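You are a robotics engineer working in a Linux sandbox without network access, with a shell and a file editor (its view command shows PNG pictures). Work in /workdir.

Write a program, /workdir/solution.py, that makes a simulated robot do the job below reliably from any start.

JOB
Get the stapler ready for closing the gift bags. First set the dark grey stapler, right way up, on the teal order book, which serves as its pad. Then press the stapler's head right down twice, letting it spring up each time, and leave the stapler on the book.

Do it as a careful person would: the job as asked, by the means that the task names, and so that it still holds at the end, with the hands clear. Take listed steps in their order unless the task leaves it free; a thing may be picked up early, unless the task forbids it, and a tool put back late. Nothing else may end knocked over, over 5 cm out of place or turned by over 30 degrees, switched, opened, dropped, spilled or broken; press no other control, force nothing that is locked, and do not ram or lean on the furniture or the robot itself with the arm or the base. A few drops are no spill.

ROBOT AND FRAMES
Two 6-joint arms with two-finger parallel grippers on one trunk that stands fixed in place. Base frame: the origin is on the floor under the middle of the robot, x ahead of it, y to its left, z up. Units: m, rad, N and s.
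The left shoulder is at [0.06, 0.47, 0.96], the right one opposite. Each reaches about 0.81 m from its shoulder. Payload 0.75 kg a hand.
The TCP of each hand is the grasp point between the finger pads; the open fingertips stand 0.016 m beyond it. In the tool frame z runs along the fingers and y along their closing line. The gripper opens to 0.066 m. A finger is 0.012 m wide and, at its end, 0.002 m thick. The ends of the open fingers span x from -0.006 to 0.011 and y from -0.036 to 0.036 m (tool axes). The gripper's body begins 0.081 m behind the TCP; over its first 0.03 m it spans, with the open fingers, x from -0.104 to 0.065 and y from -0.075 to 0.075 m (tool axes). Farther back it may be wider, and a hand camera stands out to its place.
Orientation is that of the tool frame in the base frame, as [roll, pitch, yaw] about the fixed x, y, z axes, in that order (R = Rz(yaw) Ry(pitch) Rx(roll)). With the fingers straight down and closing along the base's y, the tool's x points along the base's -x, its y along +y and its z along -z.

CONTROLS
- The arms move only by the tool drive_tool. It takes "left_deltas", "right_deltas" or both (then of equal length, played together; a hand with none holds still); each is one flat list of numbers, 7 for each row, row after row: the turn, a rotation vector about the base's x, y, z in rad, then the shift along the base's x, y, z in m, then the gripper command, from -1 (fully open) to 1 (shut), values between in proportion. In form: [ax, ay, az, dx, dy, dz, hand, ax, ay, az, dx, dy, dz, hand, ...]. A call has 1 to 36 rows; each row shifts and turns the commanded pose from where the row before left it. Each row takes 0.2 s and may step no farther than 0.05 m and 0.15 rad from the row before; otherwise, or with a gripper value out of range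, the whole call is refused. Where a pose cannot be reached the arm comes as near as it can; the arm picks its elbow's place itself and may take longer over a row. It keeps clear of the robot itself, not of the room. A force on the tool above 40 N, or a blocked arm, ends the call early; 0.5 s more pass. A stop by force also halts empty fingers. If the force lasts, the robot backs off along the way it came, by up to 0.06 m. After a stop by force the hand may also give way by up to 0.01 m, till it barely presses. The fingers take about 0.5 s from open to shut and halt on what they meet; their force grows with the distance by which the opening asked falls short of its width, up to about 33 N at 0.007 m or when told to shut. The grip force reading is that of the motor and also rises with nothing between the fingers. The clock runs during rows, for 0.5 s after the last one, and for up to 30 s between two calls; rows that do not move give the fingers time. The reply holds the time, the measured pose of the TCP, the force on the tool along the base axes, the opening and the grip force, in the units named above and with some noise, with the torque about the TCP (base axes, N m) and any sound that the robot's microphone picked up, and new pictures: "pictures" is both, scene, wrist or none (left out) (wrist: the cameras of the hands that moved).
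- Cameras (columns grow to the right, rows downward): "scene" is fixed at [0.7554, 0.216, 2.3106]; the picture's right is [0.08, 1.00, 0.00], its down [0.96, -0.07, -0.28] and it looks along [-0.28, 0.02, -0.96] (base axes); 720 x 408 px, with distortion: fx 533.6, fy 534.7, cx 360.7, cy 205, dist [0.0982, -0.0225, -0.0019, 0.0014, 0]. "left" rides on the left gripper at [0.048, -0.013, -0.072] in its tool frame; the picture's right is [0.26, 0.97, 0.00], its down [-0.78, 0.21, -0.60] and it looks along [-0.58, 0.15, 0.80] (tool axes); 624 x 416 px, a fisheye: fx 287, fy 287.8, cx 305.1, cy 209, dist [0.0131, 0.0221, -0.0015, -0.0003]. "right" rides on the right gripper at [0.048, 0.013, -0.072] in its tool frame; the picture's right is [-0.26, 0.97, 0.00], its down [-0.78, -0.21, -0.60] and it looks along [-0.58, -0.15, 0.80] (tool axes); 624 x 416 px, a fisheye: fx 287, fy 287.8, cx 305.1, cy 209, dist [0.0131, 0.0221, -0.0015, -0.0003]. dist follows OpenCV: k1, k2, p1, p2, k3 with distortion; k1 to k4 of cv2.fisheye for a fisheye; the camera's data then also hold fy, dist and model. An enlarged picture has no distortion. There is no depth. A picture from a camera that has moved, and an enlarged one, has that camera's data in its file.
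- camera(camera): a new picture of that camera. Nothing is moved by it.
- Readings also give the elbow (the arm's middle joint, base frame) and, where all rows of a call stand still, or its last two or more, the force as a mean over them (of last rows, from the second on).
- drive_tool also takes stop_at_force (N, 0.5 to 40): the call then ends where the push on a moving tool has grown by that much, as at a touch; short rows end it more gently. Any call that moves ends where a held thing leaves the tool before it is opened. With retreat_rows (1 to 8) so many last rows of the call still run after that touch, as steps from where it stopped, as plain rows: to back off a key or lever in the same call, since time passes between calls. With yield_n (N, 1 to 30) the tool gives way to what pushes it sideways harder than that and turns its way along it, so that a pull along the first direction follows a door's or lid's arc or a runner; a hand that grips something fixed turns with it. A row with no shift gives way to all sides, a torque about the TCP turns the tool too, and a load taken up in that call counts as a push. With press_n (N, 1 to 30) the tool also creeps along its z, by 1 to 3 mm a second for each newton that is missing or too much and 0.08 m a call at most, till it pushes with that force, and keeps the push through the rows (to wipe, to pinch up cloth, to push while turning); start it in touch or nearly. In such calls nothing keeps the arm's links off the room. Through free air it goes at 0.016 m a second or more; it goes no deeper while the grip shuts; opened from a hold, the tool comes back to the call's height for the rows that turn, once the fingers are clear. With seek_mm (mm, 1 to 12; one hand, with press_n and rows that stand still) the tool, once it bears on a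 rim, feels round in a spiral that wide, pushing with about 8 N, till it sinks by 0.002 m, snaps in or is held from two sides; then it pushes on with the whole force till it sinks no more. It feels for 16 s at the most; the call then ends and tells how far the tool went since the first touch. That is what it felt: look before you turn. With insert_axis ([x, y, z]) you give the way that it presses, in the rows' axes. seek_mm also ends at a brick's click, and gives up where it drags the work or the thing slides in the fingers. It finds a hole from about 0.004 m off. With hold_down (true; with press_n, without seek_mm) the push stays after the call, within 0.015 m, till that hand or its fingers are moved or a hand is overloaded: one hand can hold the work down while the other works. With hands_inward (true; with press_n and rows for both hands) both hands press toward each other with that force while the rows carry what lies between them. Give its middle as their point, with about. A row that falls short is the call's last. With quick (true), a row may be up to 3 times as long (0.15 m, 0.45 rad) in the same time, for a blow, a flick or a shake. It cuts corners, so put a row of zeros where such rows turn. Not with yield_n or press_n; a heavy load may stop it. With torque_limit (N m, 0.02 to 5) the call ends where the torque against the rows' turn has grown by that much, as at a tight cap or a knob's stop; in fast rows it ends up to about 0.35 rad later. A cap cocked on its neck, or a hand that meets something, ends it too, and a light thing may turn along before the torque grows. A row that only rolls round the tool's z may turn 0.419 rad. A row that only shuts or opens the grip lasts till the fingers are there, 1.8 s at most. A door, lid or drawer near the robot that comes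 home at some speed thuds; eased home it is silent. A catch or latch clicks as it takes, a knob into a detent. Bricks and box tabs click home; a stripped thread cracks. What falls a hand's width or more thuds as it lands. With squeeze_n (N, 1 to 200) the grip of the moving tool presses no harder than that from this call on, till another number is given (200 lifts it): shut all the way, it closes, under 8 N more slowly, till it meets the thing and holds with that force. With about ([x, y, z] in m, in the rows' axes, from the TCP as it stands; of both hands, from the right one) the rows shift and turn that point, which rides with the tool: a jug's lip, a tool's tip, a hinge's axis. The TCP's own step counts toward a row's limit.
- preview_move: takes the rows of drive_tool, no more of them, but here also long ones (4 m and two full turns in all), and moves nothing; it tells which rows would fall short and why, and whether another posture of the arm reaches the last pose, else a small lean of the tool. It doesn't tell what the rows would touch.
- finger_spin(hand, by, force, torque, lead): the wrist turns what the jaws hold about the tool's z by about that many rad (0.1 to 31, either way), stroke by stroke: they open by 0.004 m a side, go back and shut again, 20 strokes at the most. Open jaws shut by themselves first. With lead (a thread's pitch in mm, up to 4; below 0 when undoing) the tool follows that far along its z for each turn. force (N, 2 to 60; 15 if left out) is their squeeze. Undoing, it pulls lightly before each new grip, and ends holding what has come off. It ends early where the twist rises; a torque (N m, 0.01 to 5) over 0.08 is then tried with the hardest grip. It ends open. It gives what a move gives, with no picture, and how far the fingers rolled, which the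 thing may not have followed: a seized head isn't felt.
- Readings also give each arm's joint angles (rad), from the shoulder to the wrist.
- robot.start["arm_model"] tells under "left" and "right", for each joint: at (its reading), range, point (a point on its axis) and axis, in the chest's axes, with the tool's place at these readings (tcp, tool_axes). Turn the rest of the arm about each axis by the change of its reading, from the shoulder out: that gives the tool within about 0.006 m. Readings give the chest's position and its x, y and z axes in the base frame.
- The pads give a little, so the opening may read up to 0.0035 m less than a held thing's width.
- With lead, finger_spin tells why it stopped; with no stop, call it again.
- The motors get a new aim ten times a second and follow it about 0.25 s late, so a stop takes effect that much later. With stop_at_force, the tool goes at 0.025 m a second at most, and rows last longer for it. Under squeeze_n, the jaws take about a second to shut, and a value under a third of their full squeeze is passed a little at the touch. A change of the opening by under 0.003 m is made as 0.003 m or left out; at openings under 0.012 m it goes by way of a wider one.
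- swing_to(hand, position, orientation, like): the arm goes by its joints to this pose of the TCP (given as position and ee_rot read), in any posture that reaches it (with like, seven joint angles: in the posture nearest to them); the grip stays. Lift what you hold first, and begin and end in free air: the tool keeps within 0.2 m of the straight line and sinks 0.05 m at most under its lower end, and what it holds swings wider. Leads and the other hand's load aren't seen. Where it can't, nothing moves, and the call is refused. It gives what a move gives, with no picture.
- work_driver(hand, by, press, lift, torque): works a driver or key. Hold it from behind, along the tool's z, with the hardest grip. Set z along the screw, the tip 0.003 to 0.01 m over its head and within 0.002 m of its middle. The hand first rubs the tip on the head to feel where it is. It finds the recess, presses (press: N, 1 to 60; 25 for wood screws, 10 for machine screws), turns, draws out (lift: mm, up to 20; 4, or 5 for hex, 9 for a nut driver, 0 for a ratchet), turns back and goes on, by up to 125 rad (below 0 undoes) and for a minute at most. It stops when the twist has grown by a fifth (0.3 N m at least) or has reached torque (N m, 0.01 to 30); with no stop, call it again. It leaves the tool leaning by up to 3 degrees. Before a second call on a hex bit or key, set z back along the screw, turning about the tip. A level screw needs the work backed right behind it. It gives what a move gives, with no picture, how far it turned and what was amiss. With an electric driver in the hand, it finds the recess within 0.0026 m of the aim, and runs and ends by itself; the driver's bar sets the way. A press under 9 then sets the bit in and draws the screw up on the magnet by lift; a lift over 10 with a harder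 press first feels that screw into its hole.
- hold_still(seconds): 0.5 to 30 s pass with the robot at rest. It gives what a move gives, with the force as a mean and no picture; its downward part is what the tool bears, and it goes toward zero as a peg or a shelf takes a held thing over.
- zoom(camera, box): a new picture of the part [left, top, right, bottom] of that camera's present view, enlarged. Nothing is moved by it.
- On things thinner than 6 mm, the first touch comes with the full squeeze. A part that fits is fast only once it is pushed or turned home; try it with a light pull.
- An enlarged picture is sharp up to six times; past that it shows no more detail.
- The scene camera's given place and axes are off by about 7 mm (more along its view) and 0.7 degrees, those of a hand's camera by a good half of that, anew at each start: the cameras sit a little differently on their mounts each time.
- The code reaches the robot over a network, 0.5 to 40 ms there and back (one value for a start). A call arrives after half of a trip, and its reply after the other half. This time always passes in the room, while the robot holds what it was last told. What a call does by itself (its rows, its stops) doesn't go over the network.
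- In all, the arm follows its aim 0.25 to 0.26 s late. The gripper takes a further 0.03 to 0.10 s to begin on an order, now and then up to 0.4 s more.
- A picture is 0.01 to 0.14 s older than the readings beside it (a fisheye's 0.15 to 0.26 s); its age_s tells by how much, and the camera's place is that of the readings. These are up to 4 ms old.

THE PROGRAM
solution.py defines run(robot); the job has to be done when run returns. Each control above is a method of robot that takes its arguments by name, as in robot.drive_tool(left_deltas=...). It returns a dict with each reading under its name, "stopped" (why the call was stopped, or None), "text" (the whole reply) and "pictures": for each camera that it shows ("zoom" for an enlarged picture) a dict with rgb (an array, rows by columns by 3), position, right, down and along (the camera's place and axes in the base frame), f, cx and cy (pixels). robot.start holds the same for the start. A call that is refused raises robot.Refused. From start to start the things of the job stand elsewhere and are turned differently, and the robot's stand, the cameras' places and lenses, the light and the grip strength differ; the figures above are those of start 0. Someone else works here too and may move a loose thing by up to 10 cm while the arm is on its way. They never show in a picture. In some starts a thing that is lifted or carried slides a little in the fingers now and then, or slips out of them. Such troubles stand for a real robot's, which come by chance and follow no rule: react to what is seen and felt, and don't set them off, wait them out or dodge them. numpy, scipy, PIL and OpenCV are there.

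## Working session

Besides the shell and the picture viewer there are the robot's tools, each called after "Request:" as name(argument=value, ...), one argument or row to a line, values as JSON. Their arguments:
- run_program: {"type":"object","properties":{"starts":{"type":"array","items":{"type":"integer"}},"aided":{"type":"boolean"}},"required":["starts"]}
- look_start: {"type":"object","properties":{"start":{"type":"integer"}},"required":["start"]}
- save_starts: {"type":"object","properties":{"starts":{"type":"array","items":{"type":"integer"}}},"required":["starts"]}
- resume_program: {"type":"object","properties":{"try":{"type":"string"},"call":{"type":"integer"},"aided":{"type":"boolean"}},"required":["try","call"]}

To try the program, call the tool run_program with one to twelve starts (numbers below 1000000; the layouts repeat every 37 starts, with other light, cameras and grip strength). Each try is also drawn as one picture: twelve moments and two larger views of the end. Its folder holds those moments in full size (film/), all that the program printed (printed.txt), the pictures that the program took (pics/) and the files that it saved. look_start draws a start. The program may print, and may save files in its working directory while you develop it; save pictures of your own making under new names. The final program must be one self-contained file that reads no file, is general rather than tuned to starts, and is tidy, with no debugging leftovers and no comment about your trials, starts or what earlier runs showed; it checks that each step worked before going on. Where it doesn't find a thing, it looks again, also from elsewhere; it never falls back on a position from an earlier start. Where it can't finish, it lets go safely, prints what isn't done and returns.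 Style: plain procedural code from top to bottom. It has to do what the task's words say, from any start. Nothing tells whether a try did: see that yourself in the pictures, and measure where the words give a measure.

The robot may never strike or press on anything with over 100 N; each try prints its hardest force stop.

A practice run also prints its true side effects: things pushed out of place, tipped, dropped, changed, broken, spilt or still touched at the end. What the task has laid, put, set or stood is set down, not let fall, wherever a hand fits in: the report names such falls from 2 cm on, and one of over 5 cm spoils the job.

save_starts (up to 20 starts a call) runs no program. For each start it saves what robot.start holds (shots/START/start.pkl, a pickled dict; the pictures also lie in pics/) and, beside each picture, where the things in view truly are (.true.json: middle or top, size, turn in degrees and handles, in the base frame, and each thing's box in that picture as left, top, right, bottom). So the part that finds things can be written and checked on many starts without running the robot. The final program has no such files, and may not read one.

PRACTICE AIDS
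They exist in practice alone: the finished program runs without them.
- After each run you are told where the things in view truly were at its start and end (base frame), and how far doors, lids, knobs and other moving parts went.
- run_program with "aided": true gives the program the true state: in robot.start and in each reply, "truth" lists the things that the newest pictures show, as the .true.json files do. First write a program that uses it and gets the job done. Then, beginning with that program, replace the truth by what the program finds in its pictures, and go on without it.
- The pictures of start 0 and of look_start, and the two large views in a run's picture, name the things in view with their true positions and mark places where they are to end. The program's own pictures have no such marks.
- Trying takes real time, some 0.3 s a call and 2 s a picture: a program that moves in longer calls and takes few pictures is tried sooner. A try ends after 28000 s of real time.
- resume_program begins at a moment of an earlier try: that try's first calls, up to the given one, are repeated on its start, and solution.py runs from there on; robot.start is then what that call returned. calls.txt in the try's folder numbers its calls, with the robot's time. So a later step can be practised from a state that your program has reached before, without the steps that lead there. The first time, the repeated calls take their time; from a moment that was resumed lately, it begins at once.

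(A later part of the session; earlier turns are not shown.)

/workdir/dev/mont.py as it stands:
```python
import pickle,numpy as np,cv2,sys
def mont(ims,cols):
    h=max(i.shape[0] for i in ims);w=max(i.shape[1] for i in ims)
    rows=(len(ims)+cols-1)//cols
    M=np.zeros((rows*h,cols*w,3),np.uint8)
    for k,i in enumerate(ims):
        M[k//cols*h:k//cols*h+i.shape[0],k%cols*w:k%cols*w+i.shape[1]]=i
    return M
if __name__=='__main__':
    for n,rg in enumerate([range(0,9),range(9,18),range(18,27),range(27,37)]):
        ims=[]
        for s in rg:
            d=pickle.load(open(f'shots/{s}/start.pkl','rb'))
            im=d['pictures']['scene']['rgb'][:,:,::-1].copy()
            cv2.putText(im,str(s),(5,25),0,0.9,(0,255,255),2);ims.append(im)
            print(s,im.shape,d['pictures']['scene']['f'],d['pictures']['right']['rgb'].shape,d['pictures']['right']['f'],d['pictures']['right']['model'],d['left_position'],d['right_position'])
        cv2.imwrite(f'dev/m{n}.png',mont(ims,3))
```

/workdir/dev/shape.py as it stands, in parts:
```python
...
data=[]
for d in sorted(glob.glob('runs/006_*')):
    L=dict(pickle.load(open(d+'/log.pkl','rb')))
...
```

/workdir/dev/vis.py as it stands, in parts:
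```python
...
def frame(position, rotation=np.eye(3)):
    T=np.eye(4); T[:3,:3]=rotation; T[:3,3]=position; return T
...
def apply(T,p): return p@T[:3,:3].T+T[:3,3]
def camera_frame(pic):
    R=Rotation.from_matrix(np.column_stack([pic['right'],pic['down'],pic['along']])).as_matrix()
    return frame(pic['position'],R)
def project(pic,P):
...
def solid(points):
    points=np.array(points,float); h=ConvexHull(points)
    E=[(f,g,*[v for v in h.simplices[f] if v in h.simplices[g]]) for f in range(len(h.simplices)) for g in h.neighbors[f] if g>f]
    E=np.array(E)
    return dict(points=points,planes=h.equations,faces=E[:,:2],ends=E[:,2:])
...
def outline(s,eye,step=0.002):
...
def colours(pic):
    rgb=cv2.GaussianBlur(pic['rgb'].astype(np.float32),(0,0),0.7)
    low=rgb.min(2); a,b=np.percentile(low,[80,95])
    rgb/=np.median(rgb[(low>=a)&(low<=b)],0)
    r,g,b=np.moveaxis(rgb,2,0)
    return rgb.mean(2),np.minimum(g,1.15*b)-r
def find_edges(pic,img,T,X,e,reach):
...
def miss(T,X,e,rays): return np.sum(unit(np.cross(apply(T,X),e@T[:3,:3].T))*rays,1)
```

View /workdir/dev/v.png

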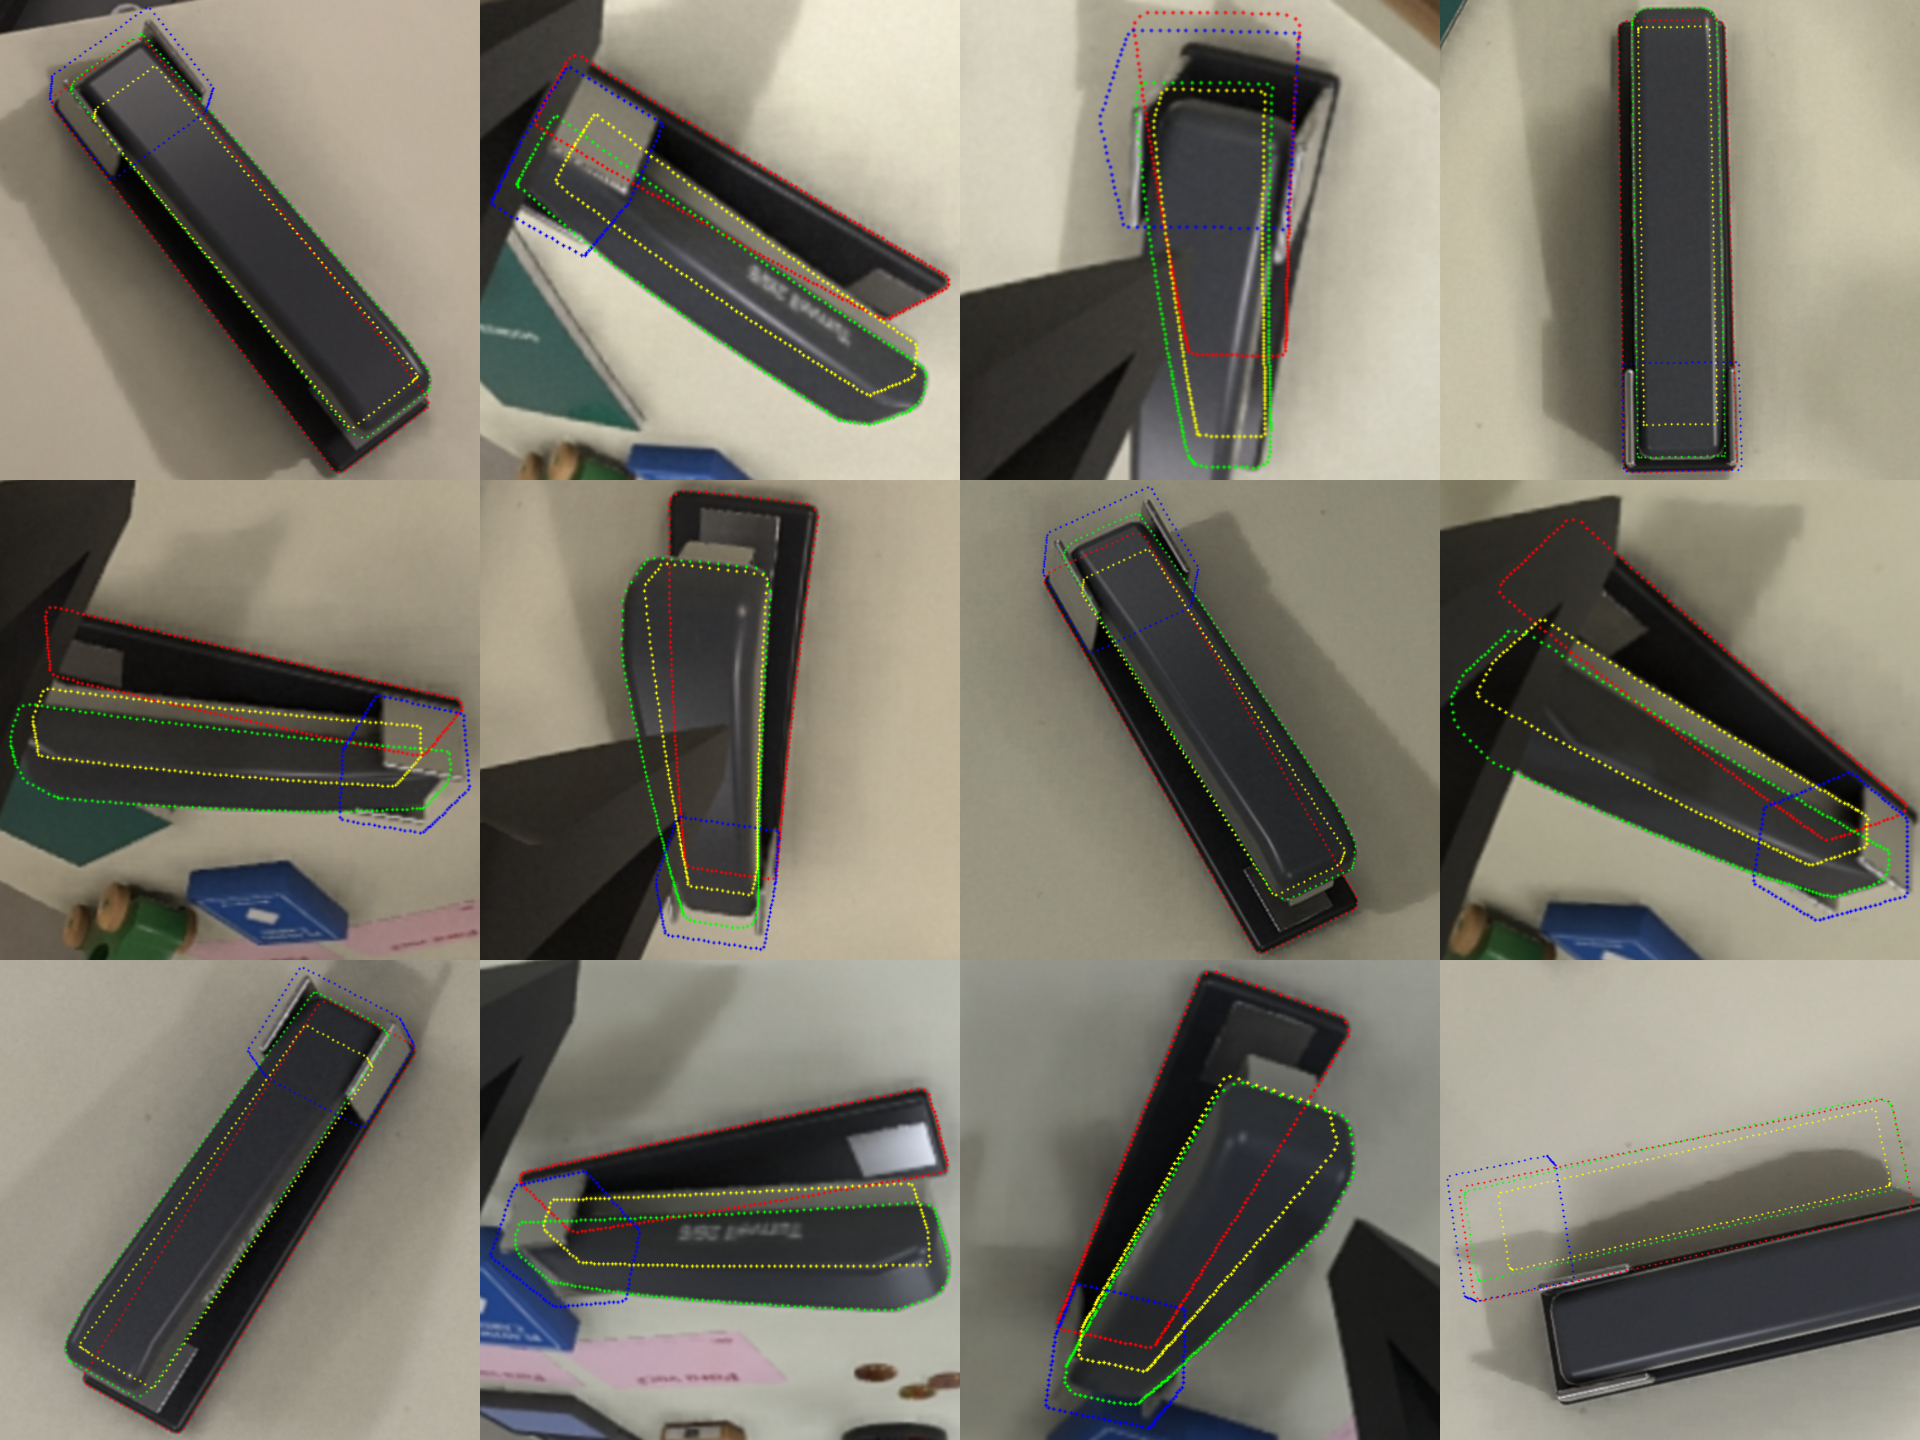

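```bash
cd /workdir; cat > dev/fing.py <<'E'
import sys,pickle,glob,numpy as np,cv2
sys.path.insert(0,'dev')
from vis import *
from mont import mont
L=dict(pickle.load(open('runs/006_start22/log.pkl','rb')))
pic=L['zs']['pictures']['zoom']; lum,teal=colours(pic)
st=[t for t in L['zs']['truth'] if t['name']=='dark grey stapler'][0]; print(st,{k:v for k,v in pic.items() if k!='rgb'})
im=pic['rgb'][:,:,::-1].copy(); q=project(pic,apply(np.linalg.inv(camera_frame(pic)),np.array(st['centre']))); cv2.circle(im,tuple(q.astype(int)),4,(0,0,255),-1)
ims=[im]
def tool(r,h): return frame(r[h+'_position'],Rotation.from_euler('xyz',r[h+'_ee_rot']).as_matrix())
for s,tag,h in((22,'book','right'),(22,'half','right'),(22,'shut','right'),(6,'rad','left'),(31,'rad','left')):
    r=dict(pickle.load(open(f'runs/006_start{s}/log.pkl','rb')))[tag]; pic=r['pictures'][h]; T=np.linalg.inv(camera_frame(pic))@tool(r,h)
    w=r[h+'_grip_width']; print(w,np.round(np.linalg.inv(T)[:3,3],4))
    im=pic['rgb'][:,:,::-1].copy(); im=(255*(im/255)**.6).astype(np.uint8)
    for sg in(-1,1):
        for x in(-.006,0,.006,.011):
            for z in np.arange(.016,-.06,-.008):
                q=project(pic,apply(T,np.array([x,sg*w/2,z]))); cv2.circle(im,tuple(np.round(q).astype(int)),1,(0,0,255) if x==0 else (0,255,0),-1)
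    ims.append(im)
cv2.imwrite('dev/v.png',mont(ims,3))
E
python3 dev/fing.py
```

```text
{'name': 'dark grey stapler', 'centre': [0.566, 0.121, 0.937], 'size': [0.038, 0.15, 0.035], 'yaw': -132.0, 'tilt': 0, 'foot_top_z': [0.92, 0.955]} {'position': array([0.5996, 0.1535, 1.7668]), 'right': array([-0.5842,  0.8116,  0.    ]), 'down': array([ 0.7596,  0.5468, -0.3522]), 'along': array([-0.2859, -0.2058, -0.9359]), 'f': 1608.2, 'cx': 376.1, 'cy': -278.5, 'age_s': 0.121}
0.066 [ 0.0471  0.0127 -0.0713]
0.0281 [ 0.0472  0.013  -0.0713]
0.0 [ 0.0473  0.0127 -0.0713]
0.066 [ 0.0488 -0.0121 -0.0724]
0.066 [ 0.0485 -0.0133 -0.0722]
```

View /workdir/dev/v.png

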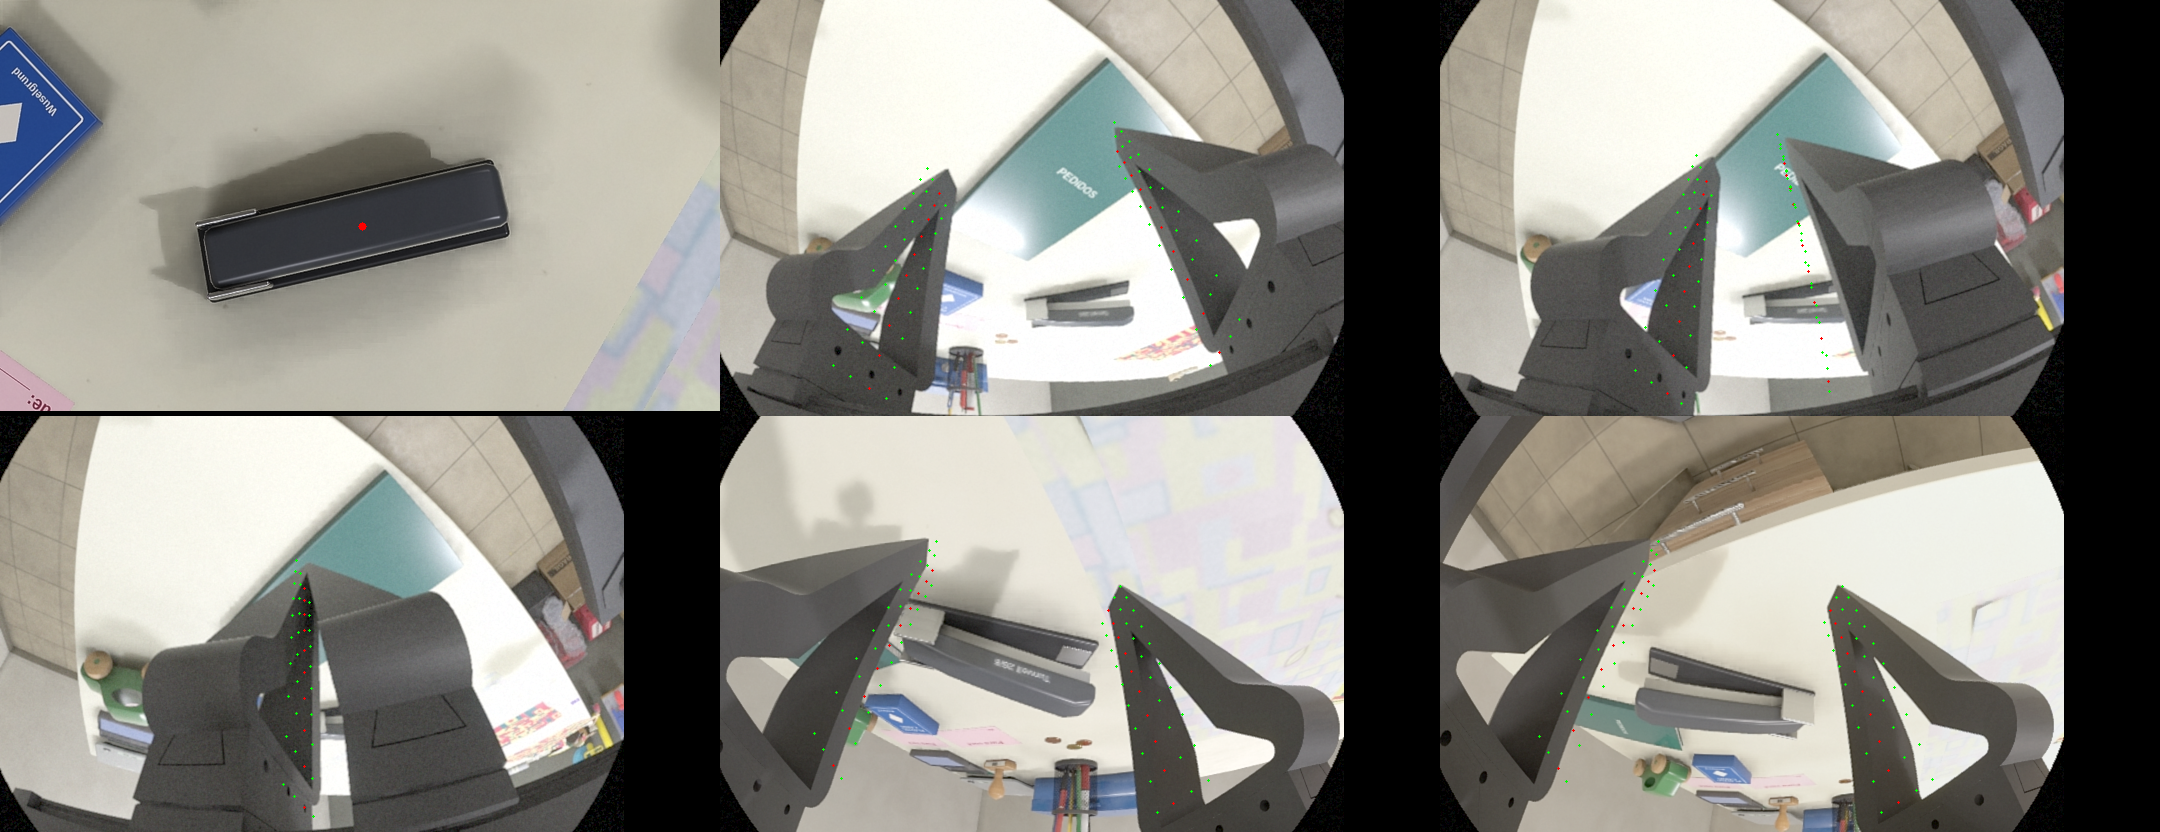

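```bash
cd /workdir; cat > dev/fing2.py <<'E'
import sys,pickle,glob,numpy as np,cv2
sys.path.insert(0,'dev')
from vis import *
from mont import mont
def tool(r,h): return frame(r[h+'_position'],Rotation.from_euler('xyz',r[h+'_ee_rot']).as_matrix())
P0=dict(a0=-6,a1=6,t=2,b0=-10,b1=12,c1=14,c0=14); names=list(P0)
def parts(v,w):
    p=dict(zip(names,np.array(v)/1000))
    return [np.array([(x,sg*(w/2+y),z) for x,y,z in[(p['a0'],0,.016),(p['a1'],0,.016),(p['a0'],p['t'],.016),(p['a1'],p['t'],.016),(p['b0'],0,-.024),(p['b1'],0,-.024),(p['b0'],p['c0'],-.024),(p['b1'],p['c1'],-.024)]]) for sg in(-1,1)]
data=[];keys=[]
for d in sorted(glob.glob('runs/006_*')):
    L=dict(pickle.load(open(d+'/log.pkl','rb')))
    for tag,h in(('rad','left'),('ax','left'),('book','right'),('half','right')):
        r=L[tag];pic=r['pictures'][h]; lum,teal=colours(pic)
        if (d,h) not in keys: keys.append((d,h))
        data.append(dict(pic=pic,C=np.linalg.inv(camera_frame(pic))@tool(r,h),img=np.minimum(lum+2.5*np.maximum(teal,0),0.9),w=r[h+'_grip_width'],k=keys.index((d,h))))
XS=np.zeros((len(keys),6)); sig=np.array([.004]*3+[.005]*3)
def TT(D,x): return frame([0,0,0],Rotation.from_rotvec(x[3:]).as_matrix())@D['C']@frame(x[:3])
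def measure(D,v,reach):
    T=TT(D,XS[D['k']]); eye=np.linalg.inv(T)[:3,3]; out=[]
    for p in parts(v,D['w']):
        X,e,E,t,sg=outline(solid(p),eye,.001)
        rays,g,vis,at=find_edges(D['pic'],D['img'],T,X,e,reach)
        ok=vis&(g>.15)&(X[:,2]>-.02); out.append((X[ok],e[ok],E[ok],t[ok],sg[ok],rays[ok]))
    return out
v=np.array(list(P0.values()),float);v0=v.copy()
for reach in(30,25,20,12,8,5,3,3):
    Ms=[measure(D,v,reach) for D in data]
    def res(u):
        r=[(u[:len(v)]-v0)/5,3*u[len(v):]]
        for D,M in zip(data,Ms):
            T=TT(D,u[len(v)+6*D['k']:][:6]*sig)
            for p,(X,e,E,t,sg,rays) in zip(parts(u[:len(v)],D['w']),M):
                A,B=p[E[:,0]],p[E[:,1]]
                r.append(miss(T,A+(B-A)*t[:,None],(B-A)*sg[:,None],rays)*D['pic']['f']/max(1,reach/5))
        return np.concatenate(r)
    o=least_squares(res,np.r_[v,(XS/sig).ravel()],loss='soft_l1',max_nfev=6)
    v=o.x[:len(v)];XS=o.x[len(v):].reshape(-1,6)*sig
    print(np.median(np.abs(o.fun)),{n:round(float(x),1) for n,x in zip(names,v)})
print(np.round(XS[:,:3].T*1000,1)); print(XS.mean(0),XS.std(0))
ims=[]
for D in data[:3]+data[7:10]:
    T=TT(D,XS[D['k']]);eye=np.linalg.inv(T)[:3,3];im=D['pic']['rgb'][:,:,::-1].copy()
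    for p in parts(v,D['w']):
        for q in project(D['pic'],apply(T,outline(solid(p),eye)[0])): cv2.circle(im,tuple(np.round(q).astype(int)),1,(0,0,255),-1)
    ims.append(im)
cv2.imwrite('dev/v.png',mont(ims,3))
E
time python3 dev/fing2.py
```

```text
0.17725334293558326 {'a0': -4.4, 'a1': 5.8, 't': 2.4, 'b0': -10.1, 'b1': 15.1, 'c1': 16.0, 'c0': 14.0}
0.1249150869823894 {'a0': -1.0, 'a1': 8.8, 't': 1.8, 'b0': -7.9, 'b1': 16.9, 'c1': 18.9, 'c0': 14.0}
0.1450394710104903 {'a0': -0.9, 'a1': 8.9, 't': 1.5, 'b0': -7.9, 'b1': 17.0, 'c1': 18.7, 'c0': 14.0}
0.22591738733002661 {'a0': -1.0, 'a1': 8.9, 't': 1.6, 'b0': -7.8, 'b1': 17.0, 'c1': 18.6, 'c0': 14.0}
0.2995290436336762 {'a0': -1.2, 'a1': 8.6, 't': 1.7, 'b0': -7.9, 'b1': 17.0, 'c1': 18.3, 'c0': 14.0}
0.40961773313350924 {'a0': -1.5, 'a1': 8.4, 't': 1.9, 'b0': -8.0, 'b1': 16.9, 'c1': 18.1, 'c0': 14.0}
0.40343518738370265 {'a0': -1.4, 'a1': 8.4, 't': 1.9, 'b0': -7.9, 'b1': 16.9, 'c1': 18.2, 'c0': 14.0}
0.4046785215344718 {'a0': -1.4, 'a1': 8.4, 't': 1.9, 'b0': -7.9, 'b1': 16.9, 'c1': 18.2, 'c0': 14.0}
[[-3.9  3.5 -2.2 -0.9 -2.2 -0.1  2.3  1.9  0.  -4.6  1.3 -1.8  2.4 -3.3
  -0.7  1.4 -1.1  2.9  3.5  2.7]
 [-4.1  1.2  1.3  1.  -1.9 -3.1 -1.9  2.9 -5.7  2.9 -3.4  1.5 -4.9 -0.3
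  -1.1 -1.7 -3.5  3.2 -3.1 -2. ]
 [ 3.2 -5.7  5.1 -7.7 -0.6 -6.7 -3.9  3.1 -2.1 10.6 -2.1  1.8 -0.4  2.7
  -0.3  0.5  3.8  5.7 -2.6  1.2]]
[ 5.29986649e-05 -1.13451452e-03  2.77779236e-04 -9.04544753e-04
  5.77727098e-03  1.73778498e-03] [0.00246247 0.00264534 0.00437216 0.00172851 0.01848586 0.00576317]
real	0m30.525s
user	0m38.381s
sys	0m0.313s
```

View /workdir/dev/v.png

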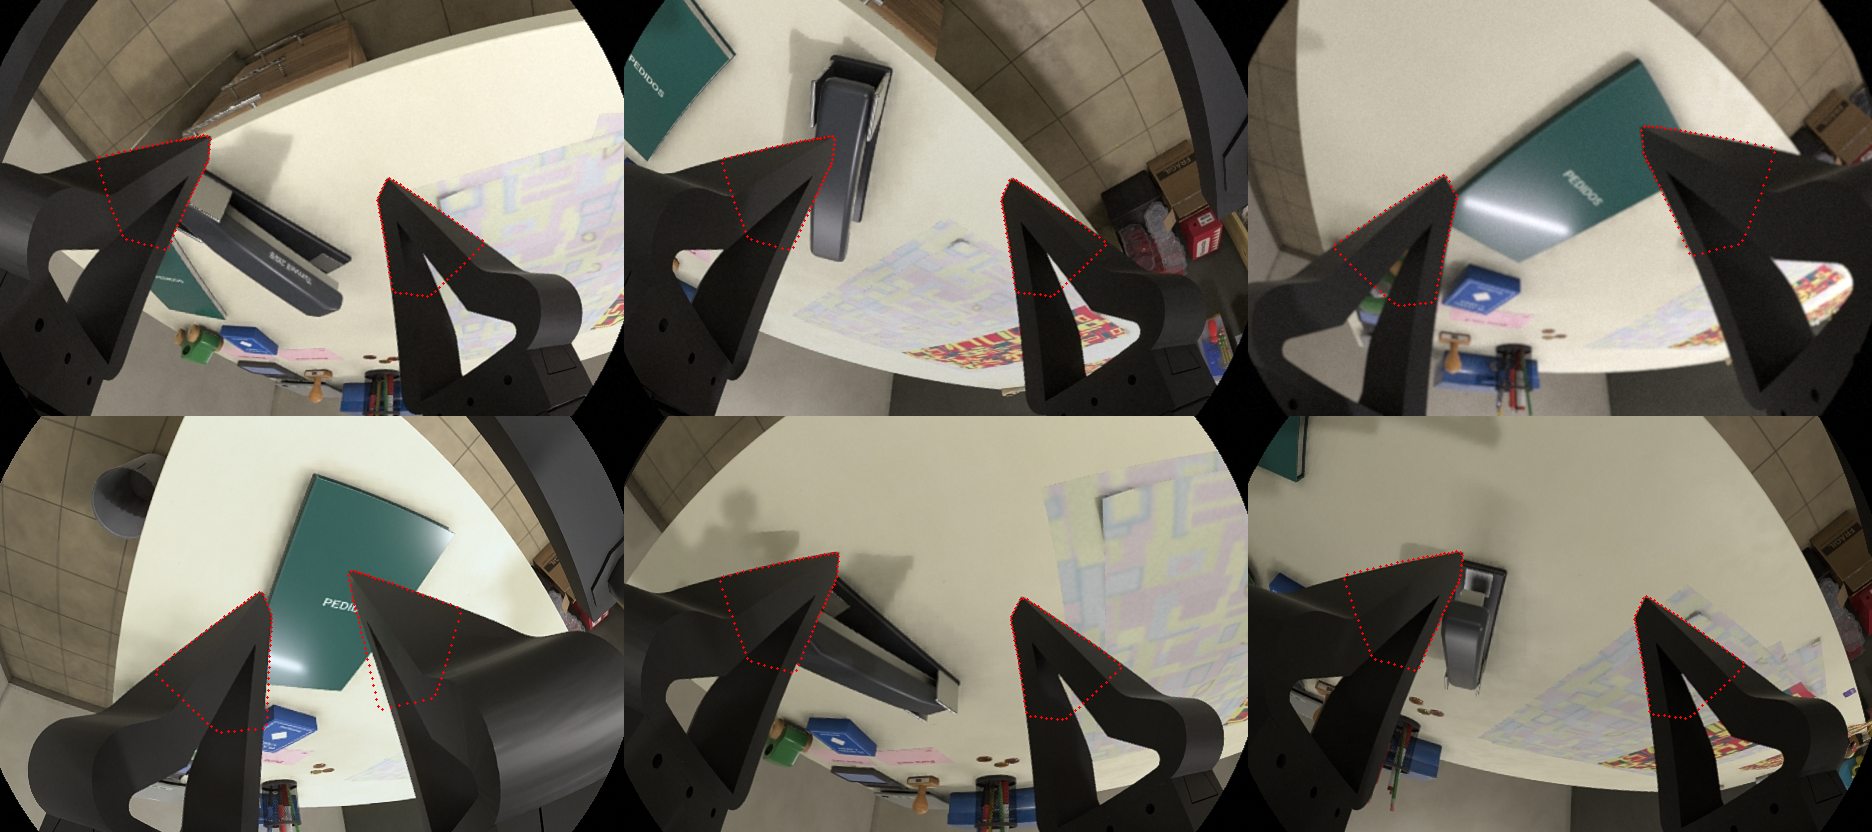

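```bash
cd /workdir; sed -i "s/P0=dict(a0=-6,a1=6,t=2,b0=-10,b1=12,c1=14,c0=14)/P0=dict(a0=-2,a1=8,t=2,b0=-8,b1=17,c1=18,c0=14,d=1,e=0)/; s/(p\['a0'\],0,.016),(p\['a1'\],0,.016)/(p['a0'],p['e'],.016),(p['a1'],p['e'],.016)/; s/(p\['b0'\],0,-.024),(p\['b1'\],0,-.024)/(p['b0'],p['d'],-.024),(p['b1'],p['d'],-.024)/; s/for reach in(30,25,20,12,8,5,3,3)/for reach in(30,20,12,8,5,3,3)/" dev/fing2.py; python3 dev/fing2.py | tail -9
```

```text
0.30750345473735063 {'a0': -0.9, 'a1': 8.8, 't': 2.2, 'b0': -15.2, 'b1': 16.7, 'c1': 20.1, 'c0': 14.0, 'd': 4.0, 'e': 0.0}
[[-4.3  2.9 -1.9 -1.6 -2.3 -0.7  2.6  1.5  0.  -5.3  1.4 -2.6  2.5 -4.
  -0.3  0.9 -1.1  2.5  3.3  2.3]
 [-2.3  0.7  5.1  0.8  0.5 -4.2  1.5  2.  -2.8  2.4 -0.7  1.2 -2.4 -1.4
   3.6 -2.1 -0.8  2.1 -2.  -3. ]
 [ 3.4 -5.4  4.8 -7.6 -0.5 -6.2 -4.3  3.5 -2.3 11.2 -2.3  2.4 -0.5  3.3
  -0.9  0.7  3.8  6.2 -2.6  1.4]]
[-2.12650636e-04 -9.80160481e-05  4.17427906e-04 -4.62111971e-06
 -3.79224440e-03  1.08514588e-03] [0.00254501 0.00240199 0.00449573 0.00150264 0.00717318 0.00424838]
```

```bash
cd /workdir; cat > dev/src.py <<'E'
"""Set the stapler on the order book, press its head right down twice, and leave it there.

The scene camera says roughly where things are. The hand camera, by fitting the outlines of
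known shapes, says where the hand truly is relative to them. A hand pose is the vector
(x, y, z, heading, lean, roll); the pose of a thing is a 4x4 matrix.
"""
import itertools

import cv2
import numpy as np
from scipy.optimize import least_squares
from scipy.spatial import ConvexHull
from scipy.spatial.transform import Rotation
import pickle  #DBG

HANDS = ("left", "right")
OPEN, SHUT = -1.0, 1.0
COUNTER = 0.92                        # height of the counter top
BOOK_HALF = np.array([0.095, 0.051])  # half length and half width of the book
BOOK_THICK = 0.009
FOOT = np.array([(x, y, 0.0) for x in (-0.075, 0.075) for y in (-0.019, 0.019)])
HINGE = np.array([-0.06, 0.0, 0.019])  # in the stapler's frame: x towards its nose, z up
THUMB_SPOT = np.array([0.056, 0.0, 0.054])
HEAD_TRAVEL = np.radians(8.0)
FINGERTIP = np.array([0.004, 0.0, 0.016])  # end of the shut fingers, in the tool frame
WRIST = 0.2                           # from the wrist's centre to the TCP
EASY_STRETCH, FULL_STRETCH = 0.575, 0.596  # from the shoulder to the wrist's centre
CARRY_HEIGHT = 0.028                  # of the stapler's foot over the counter
FINGERS_DOWN = np.diag([-1.0, 1.0, -1.0])


# ---------------------------------------------------------------- geometry

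def wrap(angle):
    return (angle + np.pi) % (2 * np.pi) - np.pi


def unit(v):
    return v / np.linalg.norm(v, axis=-1, keepdims=True)


def frame(position=(0, 0, 0), rotation=np.eye(3)):
    pose = np.eye(4)
    pose[:3, :3], pose[:3, 3] = rotation, position
    return pose


def turned(rotvec, about=np.zeros(3)):
    rotation = Rotation.from_rotvec(rotvec).as_matrix()
    return frame(about - rotation @ about, rotation)


def level(x, y, z, heading):
    return frame((x, y, z)) @ turned((0, 0, heading))


def apply(pose, points):
    return points @ pose[:3, :3].T + pose[:3, 3]


def heading_of(pose):
    return np.arctan2(pose[1, 0], pose[0, 0])


def tool_frame(q):
    return frame(q[:3], Rotation.from_euler("ZXY", [q[3], q[5], -q[4]]).as_matrix() @ FINGERS_DOWN)


def tool_vector(pose, near_heading):
    heading, roll, lean = Rotation.from_matrix(pose[:3, :3] @ FINGERS_DOWN).as_euler("ZXY")
    return np.array([*pose[:3, 3], near_heading + wrap(heading - near_heading), -lean, roll])


# ---------------------------------------------------------------- shapes

def solid(points):
    """A convex body: its corners, its face planes, and for each edge its faces and ends."""
    points = np.array(points, float)
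    hull = ConvexHull(points)
    edges = np.array([(f, g, *np.intersect1d(hull.simplices[f], hull.simplices[g]))
                      for f in range(len(hull.simplices)) for g in hull.neighbors[f] if g > f])
    return {"points": points, "planes": hull.equations, "faces": edges[:, :2], "ends": edges[:, 2:]}


def box(xs, ys, zs):
    return list(itertools.product(xs, ys, zs))


def stapler_shape(pressed=0.0):
    """The dark parts give the outline; the shiny parts may have any colour."""
    head = [(x, side * (half - inset), z)
            for x, low, top, half in ((-0.070, 0.0196, 0.0307, 0.0142), (-0.035, 0.0238, 0.0384, 0.0142),
                                      (0.056, 0.0346, 0.0541, 0.0142), (0.068, 0.0360, 0.0513, 0.0142),
                                      (0.0723, 0.0365, 0.0474, 0.0119))
            for inset, z in ((0, low), (0, top - 0.005), (0.0015, top - 0.0015), (0.005, top))
            for side in (-1, 1)]
    magazine = [(x, y, z + 0.14 * (x - HINGE[0]))
                for x, y, z in box((-0.06, 0.067), (-0.012, 0.012), (0.010, 0.020))]
    base = box((-0.075, 0.075), (-0.017, 0.017), (0, 0.003)) + box((-0.073, 0.073), (-0.019, 0.019), (0, 0.003))
    down = turned((0, pressed, 0), HINGE)
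    return {"dark": [solid(base), solid(apply(down, np.array(head)))],
            "shiny": [solid(box((-0.073, -0.042), (-0.0185, -0.0145), (0.004, 0.035))),
                      solid(box((-0.073, -0.042), (0.0145, 0.0185), (0.004, 0.035))),
                      solid(box((0.048, 0.070), (-0.011, 0.011), (0.003, 0.007))),
                      solid(apply(down, np.array(magazine)))],
            "middle": 0.025}


def book_shape():
    x, y = BOOK_HALF
    return {"dark": [solid(box((-x, x), (-y, y), (-0.001, 0)))], "shiny": [], "middle": 0.0}


def finger_shape(width):
    """In the tool frame: the wedges at the fingers' ends, and the bulkier roots behind them."""
    end = [(-0.001, 0, 0.016), (0.0088, 0, 0.016), (-0.001, 0.0022, 0.016), (0.0088, 0.0022, 0.016)]
    waist = [(-0.0152, 0.004, -0.024), (0.0167, 0.004, -0.024), (-0.0152, 0.02, -0.024), (0.0167, 0.02, -0.024)]
    root = waist + box((-0.032, 0.026), (0.008, 0.045), (-0.07,))
    knuckle = box((0.0, 0.026), (0.004, 0.045), (-0.028, -0.06))
    pair = [[solid([(x, side * (width / 2 + y), z) for x, y, z in part]) for side in (-1, 1)]
            for part in (end + waist, root, knuckle)]
    return {"dark": pair[0], "shiny": pair[1] + pair[2]}


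def covers(bodies, eye, points, grow=0.0):
    """Whether the line of sight from the eye through each point meets one of the bodies."""
    met = np.zeros(points.shape[:-1], bool)
    for body in bodies:
        gap = body["planes"][:, :3] @ eye + body["planes"][:, 3] - grow
        rate = (points - eye) @ body["planes"][:, :3].T + 1e-12
        met |= np.where(rate < 0, -gap / rate, 0).max(-1) < np.where(rate > 0, -gap / rate, np.inf).min(-1)
    return met


def outline(body, eye):
    """Points on a body's outline, and edge directions such that sight x direction points outward."""
    front = body["planes"][:, :3] @ eye + body["planes"][:, 3] > 0
    ends = body["ends"][front[body["faces"][:, 0]] != front[body["faces"][:, 1]]]
    first, along = body["points"][ends[:, 0]], np.diff(body["points"][ends], axis=1)[:, 0]
    counts = np.maximum(1, np.round(np.linalg.norm(along, axis=1) / 0.0015)).astype(int)
    along = np.repeat(along, counts, axis=0)
    share = np.concatenate([(np.arange(n) + 0.5) / n for n in counts])
    points = np.repeat(first, counts, axis=0) + along * share[:, None]
    outward = np.sum(np.cross(points - eye, along) * (points - body["points"].mean(0)), axis=1)
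    return points, along * np.sign(outward)[:, None]


# ---------------------------------------------------------------- pictures

def camera_frame(picture):
    axes = np.column_stack([picture["right"], picture["down"], picture["along"]])
    return frame(picture["position"], Rotation.from_matrix(axes).as_matrix())


def project(picture, points):
    """Pixels of points that are given in the camera's frame."""
    x, y, z = np.moveaxis(points, -1, 0)
    k = picture.get("dist")
    if picture.get("model") == "fisheye":
        r = np.hypot(x, y) + 1e-12
        a = np.minimum(np.arctan2(r, z), 1.6)
        scale = a * (1 + k[0] * a ** 2 + k[1] * a ** 4 + k[2] * a ** 6 + k[3] * a ** 8) / r
        u, v = x * scale, y * scale
    else:
        u, v = x / np.maximum(z, 1e-3), y / np.maximum(z, 1e-3)
        if k is not None:
            r = np.minimum(u * u + v * v, 1.0)
            scale = 1 + k[0] * r + k[1] * r ** 2 + k[4] * r ** 3
            u, v = (u * scale + 2 * k[2] * u * v + k[3] * (r + 2 * u * u),
                    v * scale + 2 * k[3] * u * v + k[2] * (r + 2 * v * v))
    return np.stack([picture["cx"] + picture["f"] * u,
                     picture["cy"] + picture.get("fy", picture["f"]) * v], axis=-1)


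def sample(view, image, points):
    """The image's values at a 2D array of camera-frame points; NaN where nothing is seen."""
    pixels = project(view["picture"], points).astype(np.float32)
    return cv2.remap(view[image], pixels[..., 0], pixels[..., 1], cv2.INTER_LINEAR,
                     borderMode=cv2.BORDER_CONSTANT, borderValue=np.nan)


def make_view(picture):
    """Images, balanced on the white counter, in which "grey" or "teal" things are low."""
    rgb = cv2.GaussianBlur(picture["rgb"].astype(np.float32), (0, 0), 0.7)
    least = rgb.min(axis=2)
    low, high = np.percentile(least, [85, 96])
    rgb /= np.maximum(np.median(rgb[(least >= low) & (least <= high)], axis=0), 1.0)
    red, green, blue = np.moveaxis(rgb, 2, 0)
    light = rgb.mean(axis=2)
    teal = (np.minimum(green, 1.2 * blue) - red - 2 * np.maximum(blue - 1.2 * green, 0)) / (light + 0.1)
    view = {"picture": picture, "camera": camera_frame(picture),
            "grey": np.minimum(light + 3 * np.abs(green - red), 0.9),
            "teal": 0.9 - 1.8 * np.clip(teal, 0, 0.4),
            "bare": np.where(np.abs(green - red) + np.abs(green - blue) < 0.16, light, 0).astype(np.float32)}
    if picture.get("model") == "fisheye":
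        rows, columns = np.indices(light.shape)
        rim = np.hypot(columns - light.shape[1] / 2, rows - light.shape[0] / 2) > 0.5 * light.shape[1]
        view["grey"][rim] = view["teal"][rim] = np.nan
    return view


def hide(view, shape, pose, images, margin):
    """Blank out what a shape at this pose covers."""
    to_camera = np.linalg.inv(view["camera"]) @ pose
    eye = np.linalg.inv(to_camera)[:3, 3]
    mask = np.zeros(view["grey"].shape, np.uint8)
    for body in shape["dark"] + shape["shiny"]:
        pixels = project(view["picture"], apply(to_camera, outline(body, eye)[0]))
        cv2.fillConvexPoly(mask, cv2.convexHull(pixels.round().astype(np.int32)), 1)
    mask = cv2.dilate(mask, cv2.getStructuringElement(cv2.MORPH_ELLIPSE, (2 * margin + 1,) * 2))
    for image in images:
        view[image] = np.where(mask > 0, np.nan, view[image]).astype(np.float32)


def floor_grid(centre, half, cell):
    steps = np.arange(-round(half / cell), round(half / cell) + 1) * cell
    x, y = np.meshgrid(steps, steps, indexing="ij")
    return np.stack([x, y, np.zeros_like(x)], axis=-1) + centre


def search(view, image, shape, guess, span, turns, cell=0.003, count=1):
    """The best poses within span of the guess, by matching the silhouette in a view from above."""
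    centre = apply(guess, np.array([0, 0, shape["middle"]]))
    half = round(0.13 / cell) * cell
    ground = floor_grid(centre, half + round(span / cell) * cell, cell)
    seen = sample(view, image, apply(np.linalg.inv(view["camera"]), ground))
    likeness = np.nan_to_num(np.clip((0.55 - seen) / 0.15, -1, 1))
    patch = floor_grid(centre, half, cell)
    poses, scores = [], []
    for turn in turns:
        pose = guess @ turned((0, 0, turn))
        eye, points = (apply(np.linalg.inv(pose), p) for p in (view["camera"][:3, 3], patch))
        inside, shiny = covers(shape["dark"], eye, points), covers(shape["shiny"], eye, points)
        near = cv2.dilate((inside | shiny).astype(np.uint8), np.ones((3, 3)), iterations=round(0.012 / cell))
        ring = (near > 0) & ~inside & ~shiny
        template = inside / max(inside.sum(), 1) - ring / max(ring.sum(), 1)
        poses.append(pose)
        scores.append(cv2.matchTemplate(likeness, template.astype(np.float32), cv2.TM_CCORR))
    scores, found, gap = np.array(scores), [], round(0.05 / cell)
    for _ in range(count):
        k, i, j = np.unravel_index(scores.argmax(), scores.shape)
        shift = (np.array([i, j]) - scores.shape[1] // 2) * cell
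        found.append(frame((*shift, 0)) @ poses[k])
        scores[:, max(0, i - gap):i + gap, max(0, j - gap):j + gap] = -np.inf
    return found


def find_edges(view, image, shape, pose, reach):
    """For each visible outline point, the nearby line of sight where the image steps up outward."""
    to_camera = np.linalg.inv(view["camera"]) @ pose
    eye = np.linalg.inv(to_camera)[:3, 3]
    parts = []
    for index, body in enumerate(shape["dark"]):
        points, along = outline(body, eye)
        others = [other for other in shape["dark"] + shape["shiny"] if other is not body]
        free = ~covers(others, eye, points, 0.0007)
        parts.append((points[free], along[free], np.full(free.sum(), index)))
    points, along, part = (np.concatenate(column) for column in zip(*parts))
    sight = unit(apply(to_camera, points))
    outward = unit(np.cross(sight, along @ to_camera[:3, :3].T)) / view["picture"]["f"]
    offsets = np.arange(-reach - 2, reach + 2.1, 0.5)
    profile = sample(view, image, sight[:, None] + outward[:, None] * offsets[:, None])
    step, offsets = np.nan_to_num(profile[:, 6:] - profile[:, :-6]), offsets[3:-3]
    best = np.argmax((step * np.exp(-0.5 * (offsets / reach) ** 2))[:, 1:-1], axis=1) + 1
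    before, peak, after = (step[np.arange(len(best)), best + d] for d in (-1, 0, 1))
    offset = offsets[best] + 0.25 * np.clip((before - after) / np.minimum(before - 2 * peak + after, -1e-6), -2, 2)
    middle = profile.shape[1] // 2
    seen = np.isfinite(profile[:, middle - 5:middle + 6]).all(axis=1)
    return {"points": points[seen], "along": along[seen], "part": part[seen], "offset": offset[seen],
            "sharp": peak[seen] > 0.08, "rays": unit(sight + outward * offset[:, None])[seen]}


def misses(view, pose, points, along, rays):
    """By how many pixels the lines of sight pass the edges of a shape at this pose."""
    to_camera = np.linalg.inv(view["camera"]) @ pose
    normals = unit(np.cross(apply(to_camera, points), along @ to_camera[:3, :3].T))
    return np.sum(normals * rays, axis=1) * view["picture"]["f"]


def fit(view, image, shape, guess, pivot, spread, reaches=(18, 12, 8, 5, 3)):
    """Shift and turn a shape about the pivot, within about spread, till its outline fits.

    Returns the pose, the share of the visible outline that is confirmed, and its number of points.
    """
    def posed(x):
        change = x * spread
        return frame(change[:3]) @ turned(change[3:], pivot) @ guess

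    def errors(x, edges, noise):
        return np.concatenate([misses(view, posed(x), *edges) / noise, x])

    def loss(squares):
        robust = np.array([np.log1p(squares), 1 / (1 + squares), -1 / (1 + squares) ** 2])
        robust[:, -6:] = [squares[-6:], np.ones(6), np.zeros(6)]
        return robust

    x = np.zeros(6)
    for reach in reaches:
        found = find_edges(view, image, shape, posed(x), reach)
        edges = [found[key][found["sharp"]] for key in ("points", "along", "rays")]
        x = least_squares(errors, x, args=(edges, 0.5 + reach / 2.5), loss=loss, max_nfev=15).x
    found = find_edges(view, image, shape, posed(x), 4)
    confirmed = found["sharp"] & (np.abs(found["offset"]) < 2)
    return posed(x), confirmed.sum() / max(len(confirmed), 1), confirmed.sum()


def mismatch(view, shape, pose):
    """The share of the ground in and round a stapler's silhouette that has the wrong shade."""
    points = floor_grid(np.array([0, 0, shape["middle"]]), 0.11, 0.001)[:, 60:-60]
    to_camera = np.linalg.inv(view["camera"]) @ pose
    eye = np.linalg.inv(to_camera)[:3, 3]
    inside, shiny = covers(shape["dark"], eye, points), covers(shape["shiny"], eye, points)
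    near = cv2.dilate(inside.astype(np.uint8), np.ones((11, 11))) > 0
    seen = sample(view, "grey", apply(to_camera, points))
    dark = np.clip((0.6 - seen) / 0.2, 0, 1)
    counted = near & ~shiny & np.isfinite(seen)
    return np.abs(dark - inside)[counted].mean() if counted.any() else 1.0
E
cat > dev/t1.py <<'E'
import sys,pickle,glob,json,time,numpy as np,cv2
sys.path.insert(0,'dev')
from src import *
S=stapler_shape();B=book_shape()
for s in range(37):
    pic=pickle.load(open(f'shots/{s}/start.pkl','rb'))['pictures']['scene']
    T={x['name']:x for x in json.load(open(f'shots/{s}/pics/000_scene.true.json'))['things']}
    t=time.time();v=make_view(pic);out=f'{s} '
    for nm,sh,im,z in(('dark grey stapler',S,'grey',.92),('teal order book',B,'teal',.929)):
        c=search(v,im,sh,level(.5,0,z,0),.36,np.radians(np.arange(0,180,10)),.004,3)
        out+=str([(round(1000*np.linalg.norm(p[:2,3]-T[nm]['centre'][:2]))) for p in c])+' %.0f | '%np.degrees(wrap(2*(heading_of(c[0])-np.radians(T[nm]['yaw']-90)))/2)
    print(out,'%.1f'%(time.time()-t),end=' ;; ' if s%2==0 else '\n')
E
python3 dev/t1.py
```

```text
0 [24, 193, 366] 2 | [28, 78, 30] -3 |  0.2 ;; 1 [9, 412, 178] 4 | [10, 57, 52] 2 |  0.1
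2 [3, 49, 386] -3 | [4, 52, 50] 2 |  0.1 ;; 3 [14, 192, 161] -1 | [15, 62, 58] -1 |  0.1
4 [18, 582, 54] 0 | [28, 22, 79] 0 |  0.2 ;; 5 [14, 353, 403] -4 | [18, 49, 61] -4 |  0.2
6 [13, 249, 312] -1 | [13, 40, 63] -3 |  0.1 ;; 7 [3, 108, 65] 2 | [1, 49, 53] -1 |  0.1
8 [5, 47, 169] 1 | [9, 46, 57] -5 |  0.1 ;; 9 [11, 239, 300] -1 | [7, 47, 55] 0 |  0.1
10 [11, 410, 316] 0 | [9, 45, 66] -4 |  0.1 ;; 11 [5, 54, 196] 2 | [9, 58, 51] 4 |  0.1
12 [11, 355, 323] -4 | [10, 52, 55] -4 |  0.1 ;; 13 [15, 396, 367] -2 | [13, 62, 40] -3 |  0.1
14 [13, 234, 37] 2 | [13, 59, 59] 1 |  0.1 ;; 15 [4, 256, 245] -4 | [6, 53, 55] -2 |  0.1
16 [4, 51, 54] 4 | [12, 58, 43] -0 |  0.1 ;; 17 [12, 159, 62] -4 | [7, 49, 66] -1 |  0.1
18 [17, 436, 178] 2 | [10, 42, 59] -2 |  0.1 ;; 19 [20, 363, 30] 2 | [17, 47, 81] 2 |  0.1
20 [27, 328, 52] 5 | [17, 35, 72] 1 |  0.1 ;; 21 [4, 56, 275] -5 | [9, 59, 50] 1 |  0.1
22 [9, 397, 263] -8 | [6, 51, 51] -3 |  0.1 ;; 23 [11, 56, 264] 5 | [14, 57, 56] 7 |  0.1
24 [5, 198, 222] 5 | [7, 60, 71] -1 |  0.1 ;; 25 [6, 50, 186] -3 | [3, 58, 58] -3 |  0.1
26 [2, 238, 56] 3 | [6, 61, 55] 5 |  0.2 ;; 27 [1, 51, 54] 1 | [7, 49, 51] 2 |  0.1
28 [14, 276, 292] 2 | [13, 36, 64] 5 |  0.1 ;; 29 [18, 446, 418] 0 | [11, 63, 67] -3 |  0.1
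30 [5, 238, 216] -3 | [6, 66, 68] 5 |  0.1 ;; 31 [3, 340, 160] 0 | [7, 61, 59] -1 |  0.1
32 [16, 248, 291] 4 | [19, 69, 71] 9 |  0.1 ;; 33 [8, 425, 81] 5 | [4, 46, 54] 5 |  0.1
34 [4, 121, 160] -1 | [0, 51, 56] 0 |  0.2 ;; 35 [10, 366, 173] 1 | [11, 65, 41] -1 |  0.2
36 [14, 463, 296] -3 | [9, 44, 58] -3 |  0.2 ;; 
```

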